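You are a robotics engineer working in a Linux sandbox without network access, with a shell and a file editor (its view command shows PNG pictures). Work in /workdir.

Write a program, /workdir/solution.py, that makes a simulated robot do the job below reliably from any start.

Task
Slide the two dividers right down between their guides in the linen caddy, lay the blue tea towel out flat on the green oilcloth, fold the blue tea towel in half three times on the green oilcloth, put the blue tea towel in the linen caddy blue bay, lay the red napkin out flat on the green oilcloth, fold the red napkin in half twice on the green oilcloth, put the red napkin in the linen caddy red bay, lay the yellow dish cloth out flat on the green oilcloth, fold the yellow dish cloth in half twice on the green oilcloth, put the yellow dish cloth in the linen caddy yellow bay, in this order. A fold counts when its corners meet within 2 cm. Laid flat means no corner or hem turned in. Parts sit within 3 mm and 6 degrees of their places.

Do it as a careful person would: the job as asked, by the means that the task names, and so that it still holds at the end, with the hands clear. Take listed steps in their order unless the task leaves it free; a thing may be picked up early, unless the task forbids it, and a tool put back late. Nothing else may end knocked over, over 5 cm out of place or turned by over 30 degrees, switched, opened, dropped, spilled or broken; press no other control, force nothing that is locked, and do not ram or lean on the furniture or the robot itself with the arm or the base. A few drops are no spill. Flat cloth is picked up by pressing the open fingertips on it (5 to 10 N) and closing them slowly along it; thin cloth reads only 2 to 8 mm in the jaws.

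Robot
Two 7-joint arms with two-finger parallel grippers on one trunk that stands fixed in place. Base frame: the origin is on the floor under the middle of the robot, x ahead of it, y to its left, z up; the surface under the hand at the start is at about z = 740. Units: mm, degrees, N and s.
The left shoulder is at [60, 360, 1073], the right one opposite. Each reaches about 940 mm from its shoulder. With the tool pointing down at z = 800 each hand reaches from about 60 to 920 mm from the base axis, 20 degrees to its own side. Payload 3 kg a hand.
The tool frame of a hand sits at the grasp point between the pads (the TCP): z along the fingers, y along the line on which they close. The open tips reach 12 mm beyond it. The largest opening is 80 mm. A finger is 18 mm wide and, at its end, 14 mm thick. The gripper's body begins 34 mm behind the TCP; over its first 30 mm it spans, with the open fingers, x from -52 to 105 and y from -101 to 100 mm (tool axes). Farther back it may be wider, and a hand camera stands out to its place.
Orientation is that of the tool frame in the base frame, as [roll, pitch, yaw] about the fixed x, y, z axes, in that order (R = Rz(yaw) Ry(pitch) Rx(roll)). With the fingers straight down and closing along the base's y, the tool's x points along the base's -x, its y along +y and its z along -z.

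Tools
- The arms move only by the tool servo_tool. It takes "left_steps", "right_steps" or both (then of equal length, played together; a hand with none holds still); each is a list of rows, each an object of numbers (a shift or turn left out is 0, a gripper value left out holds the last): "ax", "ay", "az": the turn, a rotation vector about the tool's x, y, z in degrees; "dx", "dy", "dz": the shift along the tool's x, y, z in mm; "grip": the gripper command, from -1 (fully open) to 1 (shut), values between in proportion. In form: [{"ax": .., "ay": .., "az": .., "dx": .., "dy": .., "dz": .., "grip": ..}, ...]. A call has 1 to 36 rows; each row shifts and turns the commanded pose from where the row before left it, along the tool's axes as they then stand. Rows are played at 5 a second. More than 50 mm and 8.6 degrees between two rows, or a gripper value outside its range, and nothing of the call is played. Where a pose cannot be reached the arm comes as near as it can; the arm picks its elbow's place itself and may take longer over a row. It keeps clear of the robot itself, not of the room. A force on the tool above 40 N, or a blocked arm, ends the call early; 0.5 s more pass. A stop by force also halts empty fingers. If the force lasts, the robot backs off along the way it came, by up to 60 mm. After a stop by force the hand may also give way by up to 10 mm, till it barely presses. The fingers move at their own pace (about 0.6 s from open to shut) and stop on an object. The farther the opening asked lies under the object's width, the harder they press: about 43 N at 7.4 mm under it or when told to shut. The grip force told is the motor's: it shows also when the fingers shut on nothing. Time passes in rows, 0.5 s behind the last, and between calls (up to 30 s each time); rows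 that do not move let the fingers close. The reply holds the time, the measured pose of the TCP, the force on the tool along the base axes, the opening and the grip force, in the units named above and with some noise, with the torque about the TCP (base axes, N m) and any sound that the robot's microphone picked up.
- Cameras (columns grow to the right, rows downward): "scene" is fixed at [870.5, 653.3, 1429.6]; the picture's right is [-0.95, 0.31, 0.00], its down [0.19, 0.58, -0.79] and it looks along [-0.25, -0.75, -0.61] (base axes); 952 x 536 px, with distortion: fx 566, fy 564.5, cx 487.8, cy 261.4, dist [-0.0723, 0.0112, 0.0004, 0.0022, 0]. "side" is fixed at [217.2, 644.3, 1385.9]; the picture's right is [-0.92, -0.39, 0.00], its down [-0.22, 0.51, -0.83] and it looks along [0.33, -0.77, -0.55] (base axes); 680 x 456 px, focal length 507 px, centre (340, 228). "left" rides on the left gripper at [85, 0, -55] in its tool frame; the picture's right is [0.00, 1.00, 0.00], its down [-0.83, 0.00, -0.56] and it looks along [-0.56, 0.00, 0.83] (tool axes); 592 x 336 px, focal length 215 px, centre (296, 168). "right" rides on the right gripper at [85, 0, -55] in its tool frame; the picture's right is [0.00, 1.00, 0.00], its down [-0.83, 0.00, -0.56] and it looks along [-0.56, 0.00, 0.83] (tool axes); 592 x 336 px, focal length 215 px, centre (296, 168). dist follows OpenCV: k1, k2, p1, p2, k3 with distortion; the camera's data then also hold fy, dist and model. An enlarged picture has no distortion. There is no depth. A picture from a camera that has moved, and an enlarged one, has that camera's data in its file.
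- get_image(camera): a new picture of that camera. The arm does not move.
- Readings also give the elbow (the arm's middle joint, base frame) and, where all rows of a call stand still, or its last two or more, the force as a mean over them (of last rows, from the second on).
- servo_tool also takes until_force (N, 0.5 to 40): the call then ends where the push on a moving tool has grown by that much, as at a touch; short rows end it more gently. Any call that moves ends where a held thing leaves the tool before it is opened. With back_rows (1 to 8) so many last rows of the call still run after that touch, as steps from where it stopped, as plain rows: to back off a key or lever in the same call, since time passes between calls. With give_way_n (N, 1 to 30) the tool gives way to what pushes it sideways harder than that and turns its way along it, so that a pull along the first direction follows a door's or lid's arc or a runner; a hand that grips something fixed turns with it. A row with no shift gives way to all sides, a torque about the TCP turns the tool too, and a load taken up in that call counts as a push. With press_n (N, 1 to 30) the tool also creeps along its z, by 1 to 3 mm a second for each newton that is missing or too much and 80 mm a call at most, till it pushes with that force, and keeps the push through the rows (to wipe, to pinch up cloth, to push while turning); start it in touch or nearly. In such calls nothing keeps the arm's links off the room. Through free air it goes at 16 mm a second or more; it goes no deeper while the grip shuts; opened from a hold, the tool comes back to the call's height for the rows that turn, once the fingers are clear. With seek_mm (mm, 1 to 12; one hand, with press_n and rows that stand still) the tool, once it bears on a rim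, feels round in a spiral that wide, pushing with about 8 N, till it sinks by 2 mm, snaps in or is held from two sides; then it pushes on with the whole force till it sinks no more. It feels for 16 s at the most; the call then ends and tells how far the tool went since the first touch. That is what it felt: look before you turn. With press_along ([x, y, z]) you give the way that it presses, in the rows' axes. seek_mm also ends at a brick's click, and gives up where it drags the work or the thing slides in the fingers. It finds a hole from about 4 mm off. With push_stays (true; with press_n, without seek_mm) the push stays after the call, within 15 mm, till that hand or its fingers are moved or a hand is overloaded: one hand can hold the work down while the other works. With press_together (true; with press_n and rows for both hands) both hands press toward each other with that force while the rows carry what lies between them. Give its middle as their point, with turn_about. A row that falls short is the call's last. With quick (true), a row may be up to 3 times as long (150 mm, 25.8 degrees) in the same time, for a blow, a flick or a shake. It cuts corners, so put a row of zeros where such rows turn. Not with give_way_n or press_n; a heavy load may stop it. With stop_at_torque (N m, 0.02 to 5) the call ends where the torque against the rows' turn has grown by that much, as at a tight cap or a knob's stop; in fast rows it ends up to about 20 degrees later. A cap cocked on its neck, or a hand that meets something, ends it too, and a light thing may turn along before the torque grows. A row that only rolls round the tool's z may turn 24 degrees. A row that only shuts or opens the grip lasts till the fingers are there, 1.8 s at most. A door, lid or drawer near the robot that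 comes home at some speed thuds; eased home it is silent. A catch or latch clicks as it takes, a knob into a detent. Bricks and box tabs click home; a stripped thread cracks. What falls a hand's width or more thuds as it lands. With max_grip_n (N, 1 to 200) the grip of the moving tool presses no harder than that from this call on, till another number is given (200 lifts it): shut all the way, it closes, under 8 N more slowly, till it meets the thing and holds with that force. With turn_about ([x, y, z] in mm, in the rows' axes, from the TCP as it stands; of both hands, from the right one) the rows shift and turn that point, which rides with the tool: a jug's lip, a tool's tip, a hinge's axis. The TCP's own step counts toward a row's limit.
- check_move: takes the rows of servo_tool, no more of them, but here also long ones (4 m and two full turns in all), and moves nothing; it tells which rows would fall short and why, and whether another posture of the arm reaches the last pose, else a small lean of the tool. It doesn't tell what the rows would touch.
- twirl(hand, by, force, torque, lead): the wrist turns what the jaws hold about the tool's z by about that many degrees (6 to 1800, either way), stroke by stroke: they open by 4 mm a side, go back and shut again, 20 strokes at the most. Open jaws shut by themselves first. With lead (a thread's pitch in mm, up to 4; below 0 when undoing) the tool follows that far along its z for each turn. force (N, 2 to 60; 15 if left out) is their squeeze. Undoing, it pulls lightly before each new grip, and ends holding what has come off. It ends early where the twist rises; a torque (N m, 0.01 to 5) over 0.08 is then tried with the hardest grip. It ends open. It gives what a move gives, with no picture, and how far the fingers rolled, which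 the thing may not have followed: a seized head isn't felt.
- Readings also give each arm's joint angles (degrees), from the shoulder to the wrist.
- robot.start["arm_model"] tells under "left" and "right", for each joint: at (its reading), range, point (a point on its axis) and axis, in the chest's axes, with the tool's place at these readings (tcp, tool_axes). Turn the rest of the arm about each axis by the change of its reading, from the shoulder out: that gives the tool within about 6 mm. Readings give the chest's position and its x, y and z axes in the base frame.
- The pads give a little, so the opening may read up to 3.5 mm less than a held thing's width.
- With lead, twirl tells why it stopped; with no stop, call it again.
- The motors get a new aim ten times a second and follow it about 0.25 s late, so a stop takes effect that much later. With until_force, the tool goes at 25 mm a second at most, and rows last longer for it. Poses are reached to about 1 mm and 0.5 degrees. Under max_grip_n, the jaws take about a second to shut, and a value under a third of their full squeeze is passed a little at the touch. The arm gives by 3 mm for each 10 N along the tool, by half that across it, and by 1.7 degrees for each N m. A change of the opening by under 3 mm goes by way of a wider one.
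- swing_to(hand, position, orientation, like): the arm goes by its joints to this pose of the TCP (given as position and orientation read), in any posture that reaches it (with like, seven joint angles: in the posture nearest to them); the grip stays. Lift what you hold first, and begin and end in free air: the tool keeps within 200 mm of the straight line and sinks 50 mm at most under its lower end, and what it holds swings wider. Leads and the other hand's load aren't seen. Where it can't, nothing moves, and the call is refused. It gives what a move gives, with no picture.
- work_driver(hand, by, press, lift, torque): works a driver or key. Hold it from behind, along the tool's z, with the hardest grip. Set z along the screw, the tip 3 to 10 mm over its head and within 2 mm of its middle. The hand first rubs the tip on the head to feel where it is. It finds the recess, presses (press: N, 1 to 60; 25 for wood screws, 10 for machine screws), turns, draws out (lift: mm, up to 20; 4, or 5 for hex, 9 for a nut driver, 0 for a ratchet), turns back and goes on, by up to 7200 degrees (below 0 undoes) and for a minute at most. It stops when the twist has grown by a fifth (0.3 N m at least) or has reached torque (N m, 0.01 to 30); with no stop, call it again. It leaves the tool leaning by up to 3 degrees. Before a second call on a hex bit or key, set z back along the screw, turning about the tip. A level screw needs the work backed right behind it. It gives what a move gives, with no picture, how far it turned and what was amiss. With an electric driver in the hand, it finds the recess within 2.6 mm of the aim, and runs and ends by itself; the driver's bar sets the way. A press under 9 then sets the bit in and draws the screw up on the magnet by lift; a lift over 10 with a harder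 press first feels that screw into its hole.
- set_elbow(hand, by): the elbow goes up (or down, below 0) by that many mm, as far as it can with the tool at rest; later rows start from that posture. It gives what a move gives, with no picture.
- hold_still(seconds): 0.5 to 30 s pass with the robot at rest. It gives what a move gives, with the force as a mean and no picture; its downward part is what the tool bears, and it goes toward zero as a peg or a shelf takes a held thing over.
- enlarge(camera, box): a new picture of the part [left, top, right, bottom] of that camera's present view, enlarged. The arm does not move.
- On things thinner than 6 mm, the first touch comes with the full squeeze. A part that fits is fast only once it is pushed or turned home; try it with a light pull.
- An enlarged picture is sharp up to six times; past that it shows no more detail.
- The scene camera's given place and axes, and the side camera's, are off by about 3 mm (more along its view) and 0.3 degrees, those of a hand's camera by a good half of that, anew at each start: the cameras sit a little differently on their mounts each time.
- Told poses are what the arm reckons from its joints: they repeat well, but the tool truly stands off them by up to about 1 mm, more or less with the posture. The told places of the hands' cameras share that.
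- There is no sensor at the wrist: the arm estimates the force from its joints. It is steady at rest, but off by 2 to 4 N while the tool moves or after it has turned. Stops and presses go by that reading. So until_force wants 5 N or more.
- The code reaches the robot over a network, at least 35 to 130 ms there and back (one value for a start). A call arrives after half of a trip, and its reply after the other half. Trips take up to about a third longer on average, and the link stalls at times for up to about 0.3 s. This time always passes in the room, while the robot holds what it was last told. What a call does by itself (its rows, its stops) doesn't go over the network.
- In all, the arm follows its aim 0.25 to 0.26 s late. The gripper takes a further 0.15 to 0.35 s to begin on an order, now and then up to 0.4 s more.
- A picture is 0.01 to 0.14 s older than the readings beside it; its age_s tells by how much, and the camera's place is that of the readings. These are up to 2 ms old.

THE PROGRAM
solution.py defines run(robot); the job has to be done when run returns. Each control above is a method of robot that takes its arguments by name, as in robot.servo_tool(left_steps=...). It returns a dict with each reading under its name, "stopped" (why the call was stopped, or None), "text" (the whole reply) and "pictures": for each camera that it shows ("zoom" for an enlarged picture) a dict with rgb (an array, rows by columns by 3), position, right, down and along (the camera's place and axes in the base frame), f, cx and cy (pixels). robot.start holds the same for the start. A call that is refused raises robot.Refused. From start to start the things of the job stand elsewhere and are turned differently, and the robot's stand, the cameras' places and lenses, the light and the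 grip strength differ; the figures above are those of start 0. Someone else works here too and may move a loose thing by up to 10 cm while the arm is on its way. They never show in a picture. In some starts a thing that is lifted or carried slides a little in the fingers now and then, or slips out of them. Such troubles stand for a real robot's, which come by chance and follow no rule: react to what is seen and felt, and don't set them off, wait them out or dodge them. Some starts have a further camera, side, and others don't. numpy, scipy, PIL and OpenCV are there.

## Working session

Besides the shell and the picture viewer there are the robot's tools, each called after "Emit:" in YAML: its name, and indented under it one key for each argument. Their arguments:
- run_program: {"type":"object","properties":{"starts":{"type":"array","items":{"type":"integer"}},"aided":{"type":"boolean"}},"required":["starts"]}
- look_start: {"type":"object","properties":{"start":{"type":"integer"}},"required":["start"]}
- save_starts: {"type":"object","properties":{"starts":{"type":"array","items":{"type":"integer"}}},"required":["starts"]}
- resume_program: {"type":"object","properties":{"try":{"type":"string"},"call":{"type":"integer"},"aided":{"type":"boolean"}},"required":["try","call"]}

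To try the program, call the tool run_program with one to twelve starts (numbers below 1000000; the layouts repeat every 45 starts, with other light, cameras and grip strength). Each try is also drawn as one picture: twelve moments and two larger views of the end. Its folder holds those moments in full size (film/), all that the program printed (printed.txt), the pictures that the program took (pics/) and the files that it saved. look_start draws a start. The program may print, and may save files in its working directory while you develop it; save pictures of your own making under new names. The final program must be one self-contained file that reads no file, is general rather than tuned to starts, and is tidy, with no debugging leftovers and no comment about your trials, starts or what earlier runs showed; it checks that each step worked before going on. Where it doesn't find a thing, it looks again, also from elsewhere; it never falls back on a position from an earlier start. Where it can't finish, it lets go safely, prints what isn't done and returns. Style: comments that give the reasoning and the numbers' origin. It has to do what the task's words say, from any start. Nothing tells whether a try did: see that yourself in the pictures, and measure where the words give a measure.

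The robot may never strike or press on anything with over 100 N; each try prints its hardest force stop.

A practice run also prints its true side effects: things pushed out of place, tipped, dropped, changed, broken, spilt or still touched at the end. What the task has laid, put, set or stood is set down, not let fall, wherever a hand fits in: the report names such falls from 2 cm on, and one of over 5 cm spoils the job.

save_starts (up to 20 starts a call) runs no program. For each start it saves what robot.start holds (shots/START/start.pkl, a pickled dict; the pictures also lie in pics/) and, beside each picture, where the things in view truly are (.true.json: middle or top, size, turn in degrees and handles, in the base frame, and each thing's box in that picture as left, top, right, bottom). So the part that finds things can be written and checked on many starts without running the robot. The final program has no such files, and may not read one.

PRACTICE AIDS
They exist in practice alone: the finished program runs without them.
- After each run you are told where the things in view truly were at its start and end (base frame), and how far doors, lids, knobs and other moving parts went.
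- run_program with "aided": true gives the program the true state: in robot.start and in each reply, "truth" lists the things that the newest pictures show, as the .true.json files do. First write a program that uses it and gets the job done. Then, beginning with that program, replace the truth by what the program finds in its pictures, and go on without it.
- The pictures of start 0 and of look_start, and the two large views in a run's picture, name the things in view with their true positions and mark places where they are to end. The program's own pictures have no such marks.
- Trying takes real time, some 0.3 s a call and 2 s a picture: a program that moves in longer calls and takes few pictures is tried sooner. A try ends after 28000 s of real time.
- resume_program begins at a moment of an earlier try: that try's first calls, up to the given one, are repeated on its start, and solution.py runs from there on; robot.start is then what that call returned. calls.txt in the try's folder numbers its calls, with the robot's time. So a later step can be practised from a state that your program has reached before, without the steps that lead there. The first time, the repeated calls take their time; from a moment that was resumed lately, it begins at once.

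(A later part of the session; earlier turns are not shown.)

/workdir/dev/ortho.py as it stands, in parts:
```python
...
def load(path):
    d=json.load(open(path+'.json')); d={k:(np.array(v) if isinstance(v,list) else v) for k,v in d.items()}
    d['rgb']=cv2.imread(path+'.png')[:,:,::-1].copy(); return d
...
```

```bash
cd /workdir; cat src/30_vision.py dev/dbg.py dev/x_common.py dev/e4.py dev/bx.sh dev/mk.py
```

```text
# ---------------------------------------------------------------------------------------------
# Pictures, and plans of the table made from them
# ---------------------------------------------------------------------------------------------

BLACK = np.float32([24, 22, 28])            # the cameras' raised black level, taken off before ratios


class Picture:
    """One picture with its camera; maps between pixels and the base frame."""

    def __init__(self, data, on_hand=True):
        self.rgb = data.get("rgb")
        self.position = np.asarray(data["position"], float)
        self.axes = np.array([data["right"], data["down"], data["along"]], float)
        self.focal = vec(data["f"], data.get("fy", data["f"]))
        self.centre = vec(data["cx"], data["cy"])
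        self.distortion = data.get("dist")
        self.on_hand = on_hand

    def slopes(self, points):
        local = (np.asarray(points) - self.position) @ self.axes.T
        return local[..., :2] / np.maximum(local[..., 2:], 1e-3)

    def pixels(self, points):
        slopes = self.slopes(points)
        if self.distortion is not None:
            k1, k2, p1, p2, k3 = self.distortion
            x, y = np.moveaxis(np.clip(slopes, -1.5, 1.5), -1, 0)
            r = x * x + y * y
            gain = 1 + r * (k1 + r * (k2 + r * k3))
            slopes = np.stack([x * gain + 2 * p1 * x * y + p2 * (r + 2 * x * x),
                               y * gain + 2 * p2 * x * y + p1 * (r + 2 * y * y)], -1)
        return slopes * self.focal + self.centre

    def sample(self, points):
        """The colours at a 2-D array of points, and which of them are in view."""
        spots = np.clip(self.pixels(points) - 0.5, -1e4, 1e4).astype(np.float32)
        height, width = self.rgb.shape[:2]
        seen = (spots >= 1).all(-1) & (spots <= (width - 2, height - 2)).all(-1)
        if self.on_hand:
            # The open fingers stand in the lower part of a hand's picture, on both sides.
            across, below = np.moveaxis(self.slopes(points), -1, 0)
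            seen &= (below < 0.25) | (np.abs(across) < 0.33)
        colours = cv2.remap(self.rgb.astype(np.float32), spots, None, cv2.INTER_LINEAR,
                            borderMode=cv2.BORDER_REPLICATE)
        return colours, seen


def hand_camera(pose):
    """The camera of a hand at this pose, by its given seat, without a picture."""
    right, down, along = pose.R.apply([[0, 1, 0], [-0.829, 0, -0.559], [-0.559, 0, 0.829]])
    return Picture(dict(position=pose.p + pose.R.apply(CAMERA_SEAT), right=right, down=down,
                        along=along, f=215.0, cx=296.0, cy=168.0))


def viewpoint(xy, height, yaw=0.0, pitch=23.0):
    """The pose that puts a hand's camera so high over a place. At a pitch of 23 degrees the
    picture's part that is free of the fingers reaches equally far ahead and behind."""
    turn = downward(yaw, pitch)
    return Pose(at(xy, TABLE + height) - turn.apply(CAMERA_SEAT), turn)


class Grid:
    """A raster over the table: rows run along x, columns along y."""

    def __init__(self, centre, half, cell=1.0):
        self.cell = cell
        self.origin = np.asarray(centre[:2], float) - half
        self.shape = tuple(int(round(2 * h / cell)) + 1 for h in half)
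        self.xy = self.origin + cell * np.moveaxis(np.indices(self.shape), 0, -1)

    def points(self, z):
        return np.dstack([self.xy, np.full(self.shape, float(z))])

    def corners(self, z):
        return self.points(z)[[0, 0, -1, -1], [0, -1, -1, 0]]

    def cells(self, xy):
        return (np.asarray(xy) - self.origin) / self.cell

    def read(self, raster, xy):
        index = np.moveaxis(self.cells(xy), -1, 0)
        return ndimage.map_coordinates(raster, index.reshape(2, -1), order=1, mode="nearest",
                                       output=float).reshape(index.shape[1:])

    def outline(self, mask):
        """The longest outer contour of a mask, anticlockwise seen from above."""
        contours, _ = cv2.findContours(mask.astype(np.uint8), cv2.RETR_EXTERNAL, cv2.CHAIN_APPROX_NONE)
        ring = self.origin + self.cell * max(contours, key=cv2.contourArea)[:, 0, ::-1]
        return ring if cv2.contourArea(ring.astype(np.float32), True) > 0 else ring[::-1]


def tint(colours):
    """log(red / green) and log(blue / green): these hold under shadow and exposure."""
    logs = np.log(np.maximum(colours - BLACK, 4.0))
    return logs[..., [0, 2]] - logs[..., 1:2]


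def disc(radius):
    return cv2.getStructuringElement(cv2.MORPH_ELLIPSE, (2 * radius + 1, 2 * radius + 1))


def opened(mask, radius):
    return cv2.morphologyEx(mask.astype(np.uint8), cv2.MORPH_OPEN, disc(radius)) > 0


def closed(mask, radius):
    return cv2.morphologyEx(mask.astype(np.uint8), cv2.MORPH_CLOSE, disc(radius)) > 0


def grown(mask, radius):
    return cv2.dilate(mask.astype(np.uint8), disc(radius)) > 0


def largest(mask):
    """The largest connected part of a mask, with its holes filled."""
    labels, count = ndimage.label(mask)
    if count == 0:
        return mask
    return ndimage.binary_fill_holes(labels == 1 + np.argmax(np.bincount(labels.ravel())[1:]))


import os, re, time, json
np.set_printoptions(precision=1,suppress=True,linewidth=200)
class D:
    truth=None; t0=time.time(); k=0; t=0; n=0; log=None
    start=int((re.findall(r'start(\d+)',os.getcwd()) or [0])[-1])
def say(*a):
    if D.log is None: D.log=open('log.txt','w',buffering=1)
    print(f'[{D.n} t={D.t:.0f} r={time.time()-D.t0:.0f}]',*a,file=D.log)
def dbg_call(arms,tool,reply):
    D.n+=1; D.t=reply.get('time_s',D.t)
    if 'truth' in reply: D.truth=reply['truth']
    s=reply.get('stopped')
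    if s and 'as much as' not in s: say('STOP',tool,s[:130])
    if tool=='servo_tool':
        for k,v in reply.items():
            if 'short' in k or 'sound' in k or 'heard' in k: say('NOTE',k,str(v)[:160])
def thing(name):
    t=[t for t in D.truth or [] if t['name']==name]; return t[0] if t else None
def own(name):
    t=thing(name); return None if t is None else np.array(t['own_corners'])
def tell(name):
    t=thing(name)
    return '' if t is None else f"own {[[int(x) for x in c] for c in t['own_corners']]} open {t['lies_open']} top {t['top_z']}".replace(', ',',')
def snap(tag,rgb):
    D.k+=1; cv2.imwrite(f'v{D.k:03d}_{tag}.jpg',np.ascontiguousarray(rgb[:,:,::-1]),[cv2.IMWRITE_JPEG_QUALITY,88])

B,RD,Y='blue tea towel','red napkin','yellow dish cloth'
SIZE={B:(400,280),RD:(300,300),Y:(240,240)}
class Bench:
    def __init__(s,robot):
        s.a=Arms(robot); D.truth=robot.start.get('truth')
        if not D.truth or 'left_position' not in robot.start: s.a.rest(0.5); s.a.call('get_image',camera='scene')
        s.O=(vec(*thing('linen caddy')['centre'])+vec(-83,355,0))[:2]
        s.ready={h:viewpoint(s.O+vec(0,SIDE[h]*190),450) for h in HANDS}
        s.looks=open('looks.jsonl','w',buffering=1)
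    def zoom(s,h,points,tag=None):
        u=hand_camera(s.a.pose(h)).pixels(points); lo=np.clip(u.min(0),0,(590,334)); hi=np.clip(u.max(0),2,(592,336))
        d=s.a.call('enlarge',camera=h,box=[int(x) for x in (*lo,*hi)])['pictures']['zoom']
        if tag: snap(tag,d['rgb'])
        p=Picture(d); p.data=d; return p
    def home(s):
        now=s.a.poses()
        s.a.move({h:Pose(at(p.p,max(p.p[2],850)),p.R) for h,p in now.items()},s.ready,gap=80)
    def look(s,name,fine=True):
        s.home(); g=Grid(s.O,(230,300)); masks=[]; plans=[]; pics=[]
        oil=(np.abs(g.xy-s.O)<(197,232)).all(-1)
        for h in HANDS:
            p=s.zoom(h,g.corners(741)); c,seen=p.sample(g.points(742)); c=cv2.GaussianBlur(c,(0,0),0.8); t=tint(c); pics.append(p.data)
            k=oil&seen&(t[...,0]<-0.08)&(t[...,1]<-0.05); t-=np.median(t[k],0); a,b=t[...,0],t[...,1]
            if name==B: m=(b>0.2)&(a<0.36)&(g.xy[...,0]>s.O[0]-212)&(g.xy[...,1]>s.O[1]-250)
            elif name==RD: m=(a>np.where(oil,0.45,0.7))&(b>-0.05)&(g.xy[...,1]>s.O[1]-250)
            else: m=(a>0.2)&(a<0.62)&(b<np.where(oil,0.05,-0.15))&(g.xy[...,1]>s.O[1]-240)
            masks.append(largest(closed(opened(m&seen,1),2))); plans.append(c)
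        m=largest(masks[0]&masks[1])
        if fine and m.any():
            lo,hi=g.xy[m].min(0)-12,g.xy[m].max(0)+12
            for h in HANDS:
                for x0,x1 in ((lo[0],(lo[0]+hi[0])/2+10),((lo[0]+hi[0])/2-10,hi[0])):
                    pics.append(s.zoom(h,[[x,y,741] for x in (x0,x1) for y in (lo[1],hi[1])]).data)
        im=plans[0].clip(0,255).astype(np.uint8); im[m&~ndimage.binary_erosion(m)]=(255,255,0)
        for i,c in enumerate(own(name)):
            u=g.cells(c[:2])[::-1].astype(int); cv2.circle(im,tuple(map(int,u)),3,(0,255,255),1); cv2.putText(im,f'{i}:{c[2]-740:.0f}',(int(u[0])+5,int(u[1])),0,0.45,(0,255,255))
        snap('look',im)
        import pickle; pickle.dump(dict(pics=pics,truth=thing(name),O=s.O,name=name),open(f'look{D.k:03d}.pkl','wb'))
        say('look',D.k,'area',int(m.sum()/100),tell(name))
        return g,m
    def ok(s,h,pose):
        rim=pose.p+pose.R.apply(HAND_RIM)
        return reaches(h,pose) and not ((rim[:,1]<s.O[1]-248)&(rim[:,2]<797)).any() and rim[:,2].min()>752
    def grasps(s,h,xy,across):
        out=[]
        for yaw in (heading(across)+90,heading(across)-90):
            for pitch in (0,10,-10,20):
                p=Pose(at(xy,TABLE+TIP+2),downward(yaw,pitch))
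                if s.ok(h,p) and reaches(h,shifted(p,UP*80)): out.append((abs(roll_of(h,p))/60+abs(pitch)/10+dist(wrist_of(h,p),SHOULDER[h])/300,p))
        return sorted(out,key=lambda o:o[0])
    def pinch(s,poses,gap=40,press=7,close=(0,)):
        s.a.move({h:shifted(p,UP*90) for h,p in poses.items()},gap=gap)
        s.a.move({h:shifted(p,UP*5) for h,p in poses.items()},speed=200)
        s.a.grip(list(poses),[gap,gap],press_n=press); z0=[s.a.pose(h).p[2] for h in poses]
        s.a.grip(list(poses),list(close),press_n=press)
        say('pinch',[(h,s.a.pose(h).p,s.a.state[h+'_ft_force'][2],s.a.gap(h)) for h in poses],z0)
    def release(s,hands,gap=30):
        s.a.grip(hands,[gap])
    def stash_blue(s):
        c=vec(*thing(B)['centre']); s.pinch({'right':Pose(at(c,756),downward(0))},80)
        s.a.move({'right':Pose(at(c,1100),downward(0))},{'right':Pose(at(s.O+vec(80,-350),1100),downward(0))},{'right':Pose(at(s.O+vec(80,-350),830),downward(0))}); s.a.grip(['right'],[80]); s.home()
    def drape(s,h,length,yaw):
        """lift, let hang, and lay along the oilcloth's diagonal"""
        sd=SIDE[h]; a=s.O+vec(90,sd*190); d=unit(vec(-0.42,-sd)); b=a+d*min(length,400)
        p=s.a.pose(h); top=740+length+15; az=heading(s.O-SHOULDER[h][:2]); R=downward(az+yaw)
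        s.a.glide({h:Pose(at(p.p+0.3*(at(a,0)-p.p),740+length*0.7),p.R)},300)
        s.a.move({OTHER[h]:Pose(at(s.O+vec(-150,-sd*330),1100),downward(0))})
        s.a.glide({h:Pose(at(a-d*30,top),R)},300); s.a.rest(0.5)
        say('hung gap',s.a.gap(h),tell(s.name))
        s.a.sweep(lambda t:{h:Pose(at(a-d*30+(b-a+d*30)*t,790+(top-790)*(1-t)**1.15),R)},3.0)
        s.a.move({h:Pose(at(b+d*8,768 if h=='right' else 775),R)},speed=150); s.release([h],40)
    def spread(s,width,depth,yaws):
        O=s.O; top=740+depth+60
        def hold(x,z,w=width): return {h:Pose(vec(x,O[1]+SIDE[h]*w/2+max(0,width/2-160),z),downward(yaws[h])) for h in HANDS}
        now=s.a.poses(); w0=dist(now['left'].p,now['right'].p)
        s.a.glide({h:shifted(p,UP*100) for h,p in now.items()})
        s.a.glide(hold(O[0]+150,top,max(min(w0,width),width-40)),250); s.a.glide(hold(O[0]+170,top),100); s.a.rest(0.5)
        say('spread gaps',[s.a.gap(h) for h in HANDS],[s.a.state[h+'_ft_force'] for h in HANDS],tell(s.name)); snap('spread',s.a.call('get_image',camera='scene')['pictures']['scene']['rgb'])
        x0=O[0]+170; x1=O[0]-depth/2+5
        s.a.sweep(lambda t:hold(x0+(x1-x0)*t,765+(top-765)*(1-t)**1.5),3.0)
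        s.a.move(hold(x1-8,757),speed=100); s.release(HANDS,30)
    def flatten(s,name,rounds=9):
        s.name=name; rng=np.random.default_rng(D.start); L,W=SIZE[name]; diag=math.hypot(L,W)
        if name!=B:
            c=vec(*thing(name)['centre']); cs=own(name); cs=[q for q in cs if math.hypot(q[0]-60,q[1]-360)<790]; q=max(cs,key=lambda q:dist(q[:2],c[:2])); d=unit((c-q)[:2])
            s.pinch({'left':s.grasps('left',q[:2]+d*14,d)[0][1]}); s.drape('left',diag,0)
        for it in range(rounds):
            g,m=s.look(name); cs=own(name)
            if thing(name)['lies_open']>0.97 and max(abs(dist(cs[i],cs[(i+1)%4])-dist(cs[(i+2)%4],cs[(i+3)%4])) for i in range(2))<10 and abs(dist(cs[0],cs[2])-dist(cs[1],cs[3]))<10: say('FLAT',it); return True
            ex={}
            for i,c in enumerate(cs):
                near=np.linalg.norm(g.xy-c[:2],axis=-1)<28; share=m[near].mean()
                if c[2]<748 and 0.1<share<0.36 and min(dist(c,q) for j,q in enumerate(cs) if j!=i)>18: ex[i]=unit(g.xy[near&m].mean(0)-c[:2])
            say('exposed',list(ex)); best=None
            for i in ex:
                for j in ((i+1)%4,(i+3)%4):
                    if j not in ex or cs[i][1]<cs[j][1]-60: continue
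                    for c1,p1 in s.grasps('left',cs[i][:2]+ex[i]*14,ex[i]):
                        for c2,p2 in s.grasps('right',cs[j][:2]+ex[j]*14,ex[j]):
                            if room_between({'left':p1,'right':p2})<12: continue
                            side=L if {i,j} in ({0,1},{2,3}) else W
                            # yaws after turning the hem onto y
                            turn=wrap(90-heading(cs[i]-cs[j])); yw={h:heading(-p.R.apply([1,0,0]))+turn for h,p in (('left',p1),('right',p2))}
                            if any(not reaches(h,Pose(at(s.O+vec(dx,SIDE[h]*side/2),760),downward(yw[h]))) for h in HANDS for dx in (-150,150)): continue
                            if room_between({h:Pose(at(s.O+vec(0,SIDE[h]*(side/2-25)),760),downward(yw[h])) for h in HANDS})<8: continue
                            cost=c1+c2+abs(turn)/30-side/50+(3 if {i,j}==getattr(s,'last',None) else 0)
                            if best is None or cost<best[0]: best=(cost,p1,p2,side,yw,i,j)
            try:
                if best:
                    _,p1,p2,side,yw,i,j=best; s.last={i,j}; say('pair',i,j,yw)
                    s.pinch({'left':p1,'right':p2}); s.spread(side-25,L+W-side,yw)
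                else:
                    if ex: i=list(ex)[rng.integers(len(ex))]; q,d=cs[i][:2],ex[i]
                    else: c=g.xy[m].mean(0); q=max(g.outline(m),key=lambda q:dist(q,c)); d=unit(c-q)
                    opts=sorted([(c,h,p) for h in HANDS for c,p in s.grasps(h,q+d*14,d)],key=lambda o:o[0]); _,h,p=opts[0]
                    s.a.move({OTHER[h]:Pose(at(s.O+vec(-150,-SIDE[h]*330),1100),downward(0))})
                    yaw=rng.uniform(-90,90); say('single',h,q,round(yaw)); s.pinch({h:p}); s.drape(h,diag,yaw)
            except Trouble as e:
                say('TROUBLE',e); s.a.grip(HANDS,[60])
        return False
def run(robot):
    s=Bench(robot); name=[B,RD,Y][D.start%3]
    s.home(); say(s.a.state['text'].split('chest')[0].replace('\n','; '))
    if name!=B: s.stash_blue()
    s.flatten(name)
#!/bin/bash
cd /workdir; cat src/10_head.py dev/dbg.py src/20_arms.py src/30_vision.py dev/x_common.py $1 > solution.py; python3 -m py_compile solution.py; date
#!/usr/bin/env python3
"""mk.py out cols scale files... : montage"""
import sys, cv2, numpy as np, os
out, cols, w = sys.argv[1], int(sys.argv[2]), int(sys.argv[3])
ims=[]
for f in sys.argv[4:]:
    im=cv2.imread(f)
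    h=int(round(im.shape[0]*w/im.shape[1]))
    im=cv2.resize(im,(w,h),interpolation=cv2.INTER_AREA if w<im.shape[1] else cv2.INTER_CUBIC)
    cv2.putText(im,os.path.basename(f)[:-4],(4,14),0,0.45,(0,255,255),1)
    ims.append(im)
rows=[]
for i in range(0,len(ims),cols):
    r=ims[i:i+cols]; H=max(x.shape[0] for x in r)
    r=[np.pad(x,((0,H-x.shape[0]),(0,0),(0,0))) for x in r]
    r=np.hstack(r); rows.append(np.pad(r,((0,0),(0,cols*w-r.shape[1]),(0,0))))
cv2.imwrite(out,np.vstack(rows))
```

```bash
cd /workdir; for s in 0 1 2 3; do echo == $s; cut -c1-230 runs/008_start$s/log.txt | grep -v '^\[1 \|^\[2 '; done | head -120
```

```text
== 0
[8 t=4 r=6] look 1 area 295 own [[541,-188,742],[501,-84,741],[529,46,741],[687,-107,746]] open 0.26 top 808.0
[8 t=4 r=6] exposed [0, 2, 3]
[8 t=4 r=6] pair 2 3 {'left': -43.46457467890139, 'right': -19.238430916577762}
[12 t=11 r=19] pinch [('left', array([531.4,  31.3, 756. ]), 7.2, 1.8), ('right', array([682. , -93.9, 756.5]), 8.0, 2.0)] [np.float64(755.8), np.float64(756.5)]
[14 t=14 r=27] STOP servo_tool stopped in row 7 (left hand): the force on the tool passed its limit at 49 N (the readings are from after the stop); the commanded
[14 t=14 r=27] TROUBLE stopped in row 7 (left hand): the force on the tool passed its limit at 49 N (the readings are from after the stop); the commanded pose is now the measured one
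[22 t=20 r=37] look 2 area 358 own [[681,-277,751],[620,88,745],[633,73,752],[756,-147,741]] open 0.31 top 788.0
[22 t=20 r=37] exposed [1]
[23 t=23 r=39] single right [620.  88.] 25
[27 t=28 r=46] pinch [('right', array([628.8,  77. , 756.5]), 7.1, 2.5)] [np.float64(756.3)]
[31 t=35 r=59] hung gap 2.5 own [[642,-289,830],[670,-310,1235],[678,-302,1235],[692,-375,834]] open 0.07 top 1244.0
[41 t=44 r=79] look 3 area 428 own [[564,-281,741],[504,113,759],[561,131,742],[668,-249,741]] open 0.36 top 778.0
[41 t=44 r=79] exposed [0, 2]
[42 t=46 r=81] single left [561. 131.] -83
[46 t=52 r=88] pinch [('left', array([557.6, 116.2, 756.6]), 5.9, 0.0)] [np.float64(756.3)]
[50 t=60 r=93] hung gap 0.0 own [[558,-272,741],[513,128,759],[569,149,741],[659,-244,744]] open 0.37 top 775.0
[60 t=68 r=100] look 4 area 436 own [[558,-272,741],[513,128,759],[569,149,741],[659,-244,744]] open 0.37 top 775.0
[60 t=68 r=100] exposed [0, 2]
== 1
[5 t=11 r=22] pinch [('right', array([517.3, -36.2, 757.2]), 7.3, 7.5)] [np.float64(759.6)]
[12 t=24 r=47] pinch [('left', array([487.2, 433. , 753.8]), 2.3, 1.6)] [np.float64(753.9)]
[16 t=30 r=59] hung gap 1.6 own [[611,179,771],[600,169,892],[624,175,1179],[612,194,903]] open 0.11 top 1181.0
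[26 t=40 r=78] look 1 area 433 own [[605,148,746],[549,0,741],[445,-234,749],[565,8,741]] open 0.53 top 759.0
[26 t=40 r=78] exposed [0]
[27 t=42 r=79] single left [605. 148.] 2
[31 t=48 r=85] pinch [('left', array([600.6, 134. , 753.5]), 8.8, 1.7)] [np.float64(754.0)]
[35 t=54 r=95] hung gap 1.6 own [[623,178,1169],[657,268,907],[597,132,765],[672,288,914]] open 0.12 top 1169.0
[45 t=63 r=111] look 2 area 390 own [[454,-236,757],[614,-10,741],[566,145,741],[614,2,741]] open 0.47 top 764.0
[45 t=63 r=111] exposed [2]
[46 t=66 r=112] single left [566. 145.] 81
[50 t=71 r=119] pinch [('left', array([561.7, 131.9, 753.6]), 9.6, 1.7)] [np.float64(753.6)]
[54 t=77 r=135] hung gap 1.7 own [[651,168,776],[605,245,918],[623,178,1166],[655,136,894]] open 0.1 top 1176.0
[64 t=86 r=152] look 3 area 249 own [[615,79,747],[534,26,765],[441,-227,755],[571,-25,740]] open 0.32 top 783.0
[64 t=86 r=152] exposed []
== 2
[5 t=12 r=24] pinch [('right', array([ 615.8, -111.2,  758.4]), 7.1, 6.7)] [np.float64(757.5)]
[12 t=27 r=56] pinch [('left', array([767.5, 150.8, 755.9]), 6.6, 2.9)] [np.float64(755.7)]
[16 t=34 r=69] hung gap 2.9 own [[669,115,856],[693,183,774],[722,78,893],[671,127,1090]] open 0.17 top 1091.0
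[26 t=43 r=85] look 1 area 292 own [[571,-48,741],[705,19,743],[604,-105,741],[511,-227,745]] open 0.48 top 781.0
[26 t=43 r=85] exposed [1, 3]
[27 t=46 r=86] single right [ 511. -227.] -36
[31 t=51 r=93] pinch [('right', array([ 520.4, -215.3,  754.8]), 6.7, 2.6)] [np.float64(754.9)]
[35 t=56 r=103] hung gap 2.3 own [[675,-318,846],[742,-316,783],[602,-349,943],[690,-310,1096]] open 0.17 top 1096.0
[45 t=65 r=119] look 2 area 248 own [[612,-130,751],[654,-206,744],[540,-72,741],[519,41,781]] open 0.4 top 781.0
[45 t=65 r=119] exposed [1]
[46 t=68 r=120] single right [ 654. -206.] 57
[50 t=74 r=126] pinch [('right', array([ 648.6, -192.6,  753.8]), 7.4, 2.3)] [np.float64(754.0)]
[54 t=79 r=136] hung gap 2.3 own [[748,-276,890],[673,-307,1090],[748,-319,889],[628,-325,760]] open 0.19 top 1090.0
[64 t=88 r=152] look 3 area 291 own [[683,-40,742],[542,53,744],[606,-167,758],[505,-212,746]] open 0.47 top 771.0
[64 t=88 r=152] exposed [0, 3]
[64 t=88 r=152] pair 0 3 {'left': -45.74356243519948, 'right': 29.790622141961975}
[68 t=96 r=160] pinch [('left', array([669. , -41.4, 754.4]), 7.0, 1.7), ('right', array([ 509.9, -197.4,  757.1]), 6.4, 2.3)] [np.float64(754.2), np.float64(756.4)]
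[72 t=102 r=171] spread gaps [1.7, 2.0] [[-3.5, 1.5, -1.7], [-0.6, 1.0, -0.4]] own [[740,19,1038],[697,-12,877],[814,-142,997],[739,-198,1028]] open 0.26 top 1038.0
[83 t=111 r=191] look 5 area 191 own [[445,30,759],[553,-18,751],[515,-143,757],[449,-197,757]] open 0.31 top 773.0
[83 t=111 r=191] exposed []
[84 t=114 r=192] single right [ 439. -199.] -73
[88 t=120 r=198] pinch [('right', array([ 444.7, -186.2,  758.5]), 6.0, 9.9)] [np.float64(758.5)]
[92 t=125 r=209] hung gap 3.2 own [[709,-346,846],[638,-280,861],[733,-312,1038],[676,-313,1087]] open 0.11 top 1105.0
[102 t=134 r=226] look 6 area 175 own [[631,-170,742],[575,-114,745],[585,0,767],[517,40,769]] open 0.29 top 786.0
[102 t=134 r=226] exposed [0]
[103 t=137 r=227] single right [ 631. -170.] 18
[107 t=144 r=235] pinch [('right', array([ 620.7, -158.8,  755.1]), 6.5, 0.0)] [np.float64(755.5)]
[111 t=150 r=239] hung gap 0.0 own [[644,-185,742],[585,-124,743],[590,-6,767],[525,24,773]] open 0.3 top 787.0
[121 t=159 r=251] look 7 area 175 own [[647,-184,741],[585,-125,743],[598,-9,763],[541,21,762]] open 0.3 top 778.0
[121 t=159 r=251] exposed [0]
[122 t=162 r=252] single right [ 647. -184.] 41
[126 t=168 r=258] pinch [('right', array([ 637.9, -174.1,  754.9]), 6.4, 0.0)] [np.float64(755.1)]
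[130 t=173 r=262] hung gap 0.0 own [[661,-198,741],[600,-137,743],[601,-6,762],[544,10,763]] open 0.31 top 780.0
[140 t=182 r=271] look 8 area 187 own [[661,-198,741],[600,-137,743],[604,-8,762],[548,11,765]] open 0.31 top 780.0
[140 t=182 r=271] exposed [0]
[141 t=186 r=272] single right [ 661. -198.] -56
[145 t=191 r=277] pinch [('right', array([ 651. , -187.5,  756.9]), 1.9, 0.0)] [np.float64(756.9)]
[149 t=198 r=281] hung gap 0.0 own [[662,-198,741],[600,-137,743],[604,-8,762],[548,11,765]] open 0.31 top 780.0
[159 t=206 r=290] look 9 area 187 own [[662,-198,741],[600,-137,743],[604,-8,762],[548,11,765]] open 0.31 top 780.0
[159 t=206 r=290] exposed [0]
[160 t=209 r=291] single right [ 662. -198.] -80
[164 t=214 r=296] pinch [('right', array([ 652.6, -187.4,  754.9]), 1.1, 0.0)] [np.float64(755.7)]
[168 t=220 r=301] hung gap 0.0 own [[665,-199,741],[601,-138,743],[604,-7,761],[548,9,765]] open 0.32 top 780.0
[178 t=229 r=309] look 10 area 189 own [[665,-199,741],[601,-138,743],[604,-7,761],[548,9,765]] open 0.32 top 780.0
[178 t=229 r=309] exposed [0]
[179 t=232 r=310] single right [ 665. -199.] -41
[183 t=238 r=317] pinch [('right', array([ 654.8, -189.4,  755. ]), 6.5, 0.0)] [np.float64(756.4)]
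[187 t=245 r=321] hung gap 0.0 own [[679,-210,741],[614,-150,743],[610,-18,761],[554,-5,765]] open 0.32 top 780.0
== 3
[8 t=4 r=5] look 1 area 309 own [[604,-214,742],[602,-99,741],[692,-20,741],[787,-167,742]] open 0.27 top 804.0
[8 t=4 r=5] exposed [0, 3]
[9 t=7 r=7] single right [ 787. -167.] -47
[13 t=13 r=20] pinch [('right', array([ 778.5, -156.5,  755.4]), 7.3, 2.0)] [np.float64(755.5)]
[17 t=20 r=34] hung gap 2.0 own [[641,-330,950],[714,-281,800],[632,-333,915],[673,-307,1239]] open 0.12 top 1241.0
[27 t=29 r=52] look 2 area 462 own [[569,-165,741],[679,-244,741],[588,-212,743],[501,101,764]] open 0.39 top 775.0
[27 t=29 r=52] exposed [1, 2]
[28 t=31 r=53] single right [ 679. -244.] 54
[32 t=36 r=59] pinch [('right', array([ 678.5, -230.3,  753.4]), 7.0, 2.3)] [np.float64(753.6)]
[36 t=43 r=75] hung gap 2.3 own [[700,-285,859],[673,-309,1230],[620,-227,989],[612,-308,757]] open 0.13 top 1242.0
[46 t=52 r=93] look 3 area 518 own [[670,-230,762],[518,97,759],[508,-25,742],[689,-299,748]] open 0.43 top 774.0
[46 t=52 r=93] exposed []
[47 t=54 r=94] single left [514. 120.] 15
[51 t=59 r=103] pinch [('left', array([518.5, 105.7, 755. ]), 5.9, 2.3)] [np.float64(755.3)]
[55 t=65 r=116] hung gap 2.3 own [[624,100,846],[653,128,1234],[692,112,1008],[658,130,764]] open 0.12 top 1250.0
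[65 t=73 r=137] look 4 area 287 own [[593,13,741],[478,-275,741],[635,-111,748],[588,79,747]] open 0.42 top 789.0
[65 t=73 r=137] exposed []
```

```bash
cd /workdir; ls runs/008_start*/v*; python3 dev/mk.py view/a.png 4 380 runs/008_start0/v*look.jpg runs/008_start2/v*look.jpg runs/008_start3/v*look.jpg runs/008_start1/v*look.jpg
```

```text
runs/008_start0/v001_look.jpg
runs/008_start0/v002_look.jpg
runs/008_start0/v003_look.jpg
runs/008_start0/v004_look.jpg
runs/008_start1/v001_look.jpg
runs/008_start1/v002_look.jpg
runs/008_start1/v003_look.jpg
runs/008_start2/v001_look.jpg
runs/008_start2/v002_look.jpg
runs/008_start2/v003_look.jpg
runs/008_start2/v004_spread.jpg
runs/008_start2/v005_look.jpg
runs/008_start2/v006_look.jpg
runs/008_start2/v007_look.jpg
runs/008_start2/v008_look.jpg
runs/008_start2/v009_look.jpg
runs/008_start2/v010_look.jpg
runs/008_start3/v001_look.jpg
runs/008_start3/v002_look.jpg
runs/008_start3/v003_look.jpg
runs/008_start3/v004_look.jpg
```

View /workdir/view/a.png

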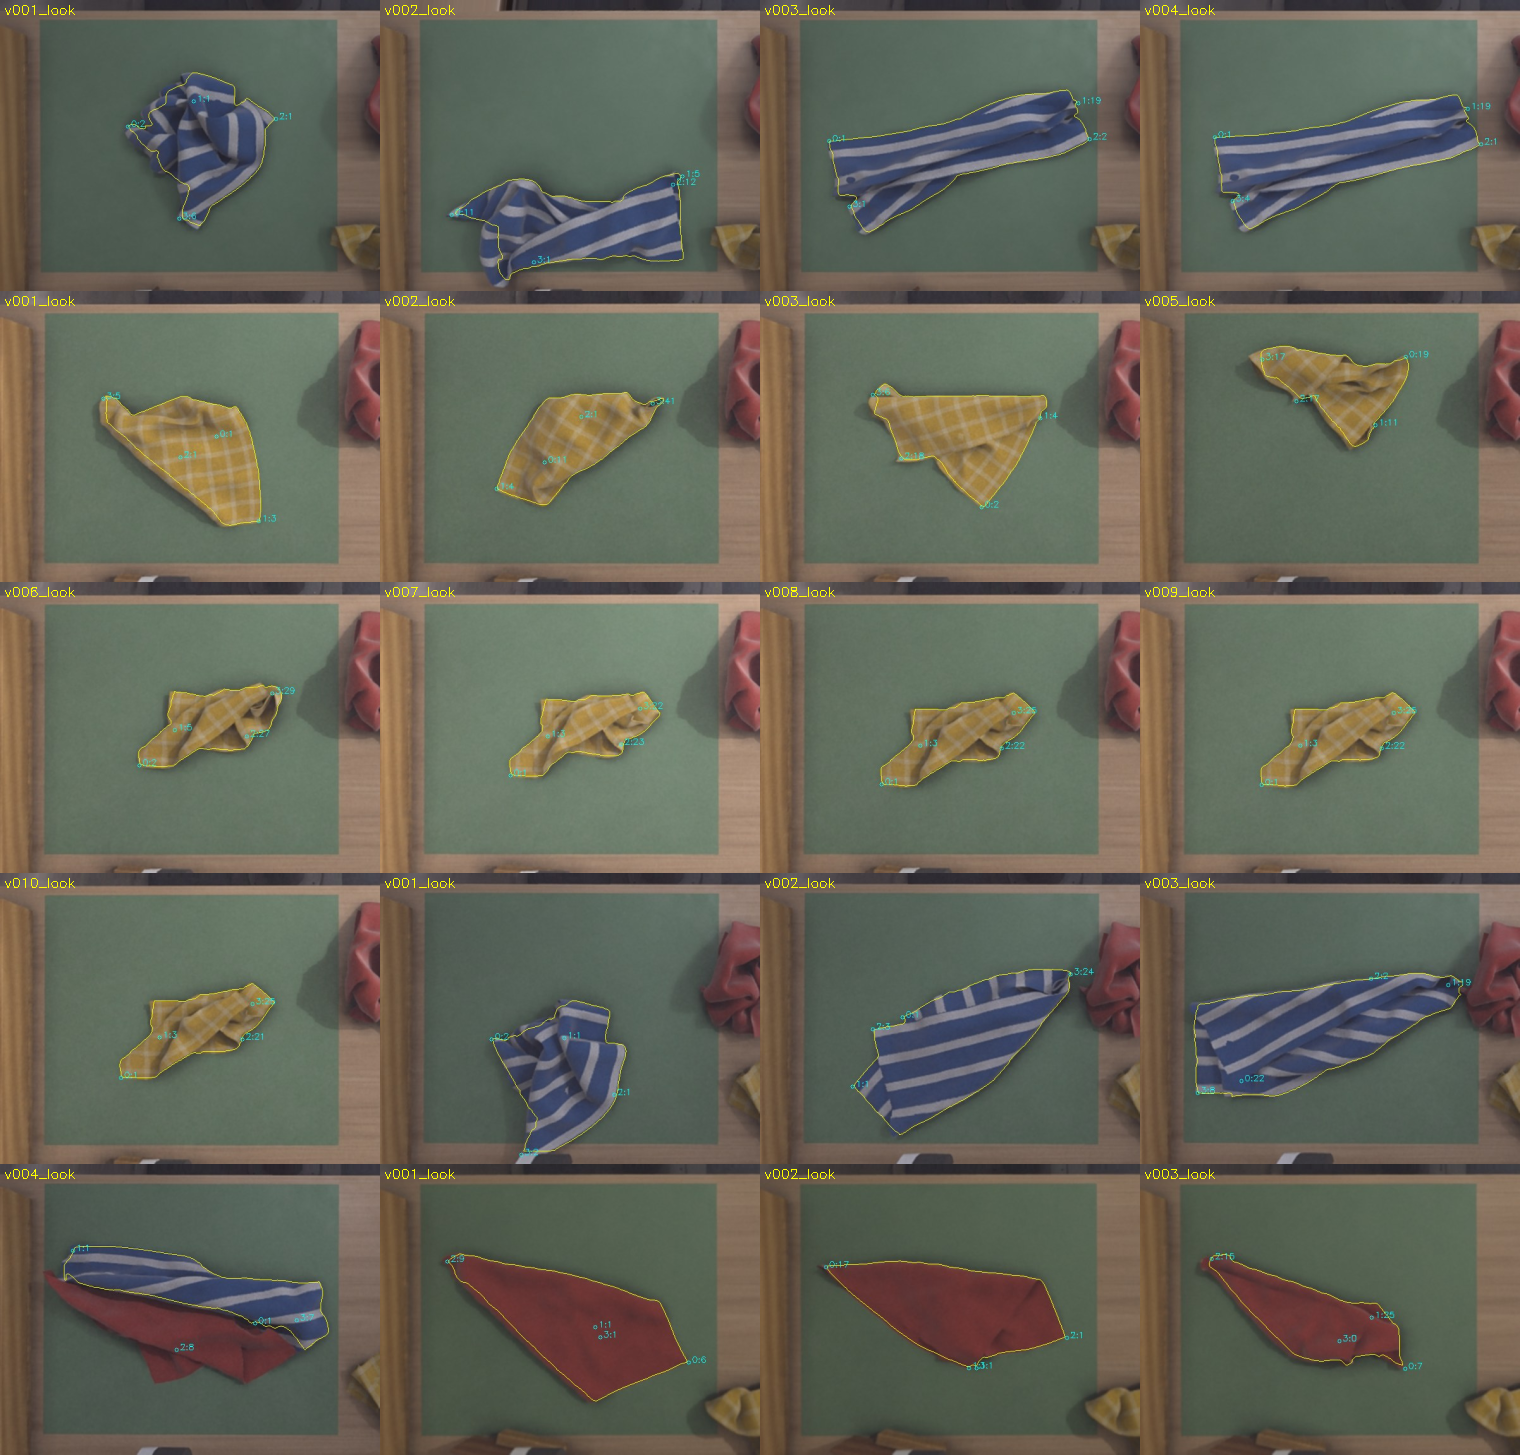

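```bash
cd /workdir; ls shots/0 shots/0/pics start0/pics; python3 -c "
import json
d=json.load(open('shots/0/pics/'+sorted(__import__('os').listdir('shots/0/pics'))[-1])) 
print(json.dumps(d)[:3000])"; which gcc g++ cc clang; python3 -c "import numba" ; cat dev/ortho.py; ls runs/004_start0 runs/004_start0/pics | head -60
```

```text
shots/0:
pics
start.pkl

shots/0/pics:
000_left.json
000_left.png
000_left.true.json
000_right.json
000_right.png
000_right.true.json
000_scene.json
000_scene.png
000_scene.true.json
000_side.json
000_side.png
000_side.true.json

start0/pics:
000_left.json
000_left.png
000_right.json
000_right.png
000_scene.json
000_scene.png
000_side.json
000_side.png
{"time_s": 0.0, "things": [{"name": "divider", "centre": [848.0, -209.0, 769.0], "size": [186.0, 6.0, 46.0], "yaw": 127.0, "tilt": 0, "foot_top_z": [746.0, 792.0], "box": [231, 176, 241, 232]}, {"name": "divider", "centre": [888.0, -179.0, 769.0], "size": [186.0, 6.0, 46.0], "yaw": 127.0, "tilt": 0, "foot_top_z": [746.0, 792.0], "box": [210, 179, 219, 235]}, {"name": "blue tea towel", "centre": [556.0, -70.0, 759.0], "corners": [[460.0, -88.0, 746.0], [541.0, -188.0, 742.0], [700.0, -72.0, 753.0], [529.0, 46.0, 741.0]], "top_z": 808.0, "own_corners": [[541.0, -188.0, 742.0], [501.0, -84.0, 741.0], [529.0, 46.0, 741.0], [687.0, -107.0, 746.0]], "lies_open": 0.26, "box": [261, 242, 372, 318]}, {"name": "green oilcloth", "top": [571.0, -90.0, 740.0], "size": [470.0, 400.0], "yaw": 90.0}, {"name": "linen caddy blue bay", "top": [476.0, -445.0, 746.0], "size": [184.0, 142.0], "yaw": 90.0}, {"name": "red napkin", "centre": [502.0, 259.0, 763.0], "corners": [[398.0, 207.0, 746.0], [573.0, 209.0, 746.0], [511.0, 393.0, 741.0], [440.0, 374.0, 752.0]], "top_z": 806.0, "own_corners": [[526.0, 204.0, 741.0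], [572.0, 306.0, 763.0], [511.0, 393.0, 741.0], [426.0, 203.0, 741.0]], "lies_open": 0.31, "box": [203, 352, 342, 456]}, {"name": "linen caddy red bay", "top": [814.0, -445.0, 746.0], "size": [184.0, 178.0], "yaw": 90.0}, {"name": "yellow dish cloth", "centre": [747.0, 242.0, 756.0], "corners": [[667.0, 242.0, 741.0], [727.0, 134.0, 741.0], [845.0, 229.0, 749.0], [756.0, 320.0, 748.0]], "top_z": 795.0, "own_corners": [[845.0, 229.0, 749.0], [793.0, 272.0, 741.0], [667.0, 242.0, 741.0], [727.0, 134.0, 741.0]], "lies_open": 0.26, "box": [86, 315, 202, 389]}, {"name": "linen caddy yellow bay", "top": [636.0, -445.0, 746.0], "size": [184.0, 158.0], "yaw": 90.0}, {"name": "linen caddy", "centre": [654.0, -445.0, 762.0], "size": [202.0, 516.0, 45.0], "yaw": -90.0, "tilt": 0, "foot_top_z": [740.0, 785.0], "box": [243, 139, 456, 225]}]}
import numpy as np, cv2, pickle, json
def load(path):
    d=json.load(open(path+'.json')); d={k:(np.array(v) if isinstance(v,list) else v) for k,v in d.items()}
    d['rgb']=cv2.imread(path+'.png')[:,:,::-1].copy(); return d
def project(pic,P):
    d=np.asarray(P,float)-pic['position']; z=d@pic['along']
    x=(d@pic['right'])/z; y=(d@pic['down'])/z
    if 'dist' in pic:
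        k1,k2,p1,p2,k3=pic['dist']; r=x*x+y*y; k=1+r*(k1+r*(k2+r*k3))
        x,y=x*k+2*p1*x*y+p2*(r+2*x*x), y*k+p1*(r+2*y*y)+2*p2*x*y
    u=np.stack([pic['cx']+pic['f']*x,pic['cy']+pic.get('fy',pic['f'])*y],-1)
    u[z<1]=-1e4
    return u
def ortho(pic,x0,x1,y0,y1,z,res=1,off=0.5):
    X,Y=np.meshgrid(np.arange(x0,x1,res),np.arange(y0,y1,res),indexing='ij')
    u=project(pic,np.stack([X,Y,np.full(X.shape,float(z))],-1)).astype(np.float32)-off
    return cv2.remap(pic['rgb'],u[...,0],u[...,1],cv2.INTER_LINEAR)
if __name__=='__main__':
    ims=[]
    for s in (3,14,9,5):
        d=pickle.load(open(f'shots/{s}/start.pkl','rb'))
        im=ortho(d['pictures']['scene'],100,1150,-750,750,740,2)[:,:,::-1].copy()
        for x in range(100,1150,100): cv2.line(im,(0,(x-100)//2),(750,(x-100)//2),(0,255,255),1) if x%200==0 else None; cv2.putText(im,str(x),(0,(x-100)//2+4),0,0.4,(255,255,255))
        for y in range(-700,750,100): cv2.line(im,((y+750)//2,0),((y+750)//2,525),(0,255,255),1) if y%200==0 else None; cv2.putText(im,str(y),((y+750)//2-15,12),0,0.4,(255,255,255))
        ims.append(im)
    cv2.imwrite('view/a.png',np.vstack([np.hstack(ims[:2]),np.hstack(ims[2:])]))
runs/004_start0:
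calls.txt
film
film.png
pics
printed.txt
solution.py

runs/004_start0/pics:
000_left.json
000_left.png
000_right.json
000_right.png
000_scene.json
000_scene.png
000_side.json
000_side.png
002_right.json
002_right.png
003_scene.json
003_scene.png
004_zoom.json
004_zoom.png
005_zoom.json
005_zoom.png
006_zoom.json
006_zoom.png
008_zoom.json
008_zoom.png
010_zoom.json
010_zoom.png
013_zoom.json
013_zoom.png
014_zoom.json
014_zoom.pngwhich: no gcc in (/usr/local/sbin:/usr/local/bin:/usr/sbin:/usr/bin:/sbin:/bin)
which: no g++ in (/usr/local/sbin:/usr/local/bin:/usr/sbin:/usr/bin:/sbin:/bin)
which: no cc in (/usr/local/sbin:/usr/local/bin:/usr/sbin:/usr/bin:/sbin:/bin)
which: no clang in (/usr/local/sbin:/usr/local/bin:/usr/sbin:/usr/bin:/sbin:/bin)
Traceback (most recent call last):
  File "<string>", line 1, in <module>
    import numba
ModuleNotFoundError: No module named 'numba'
```

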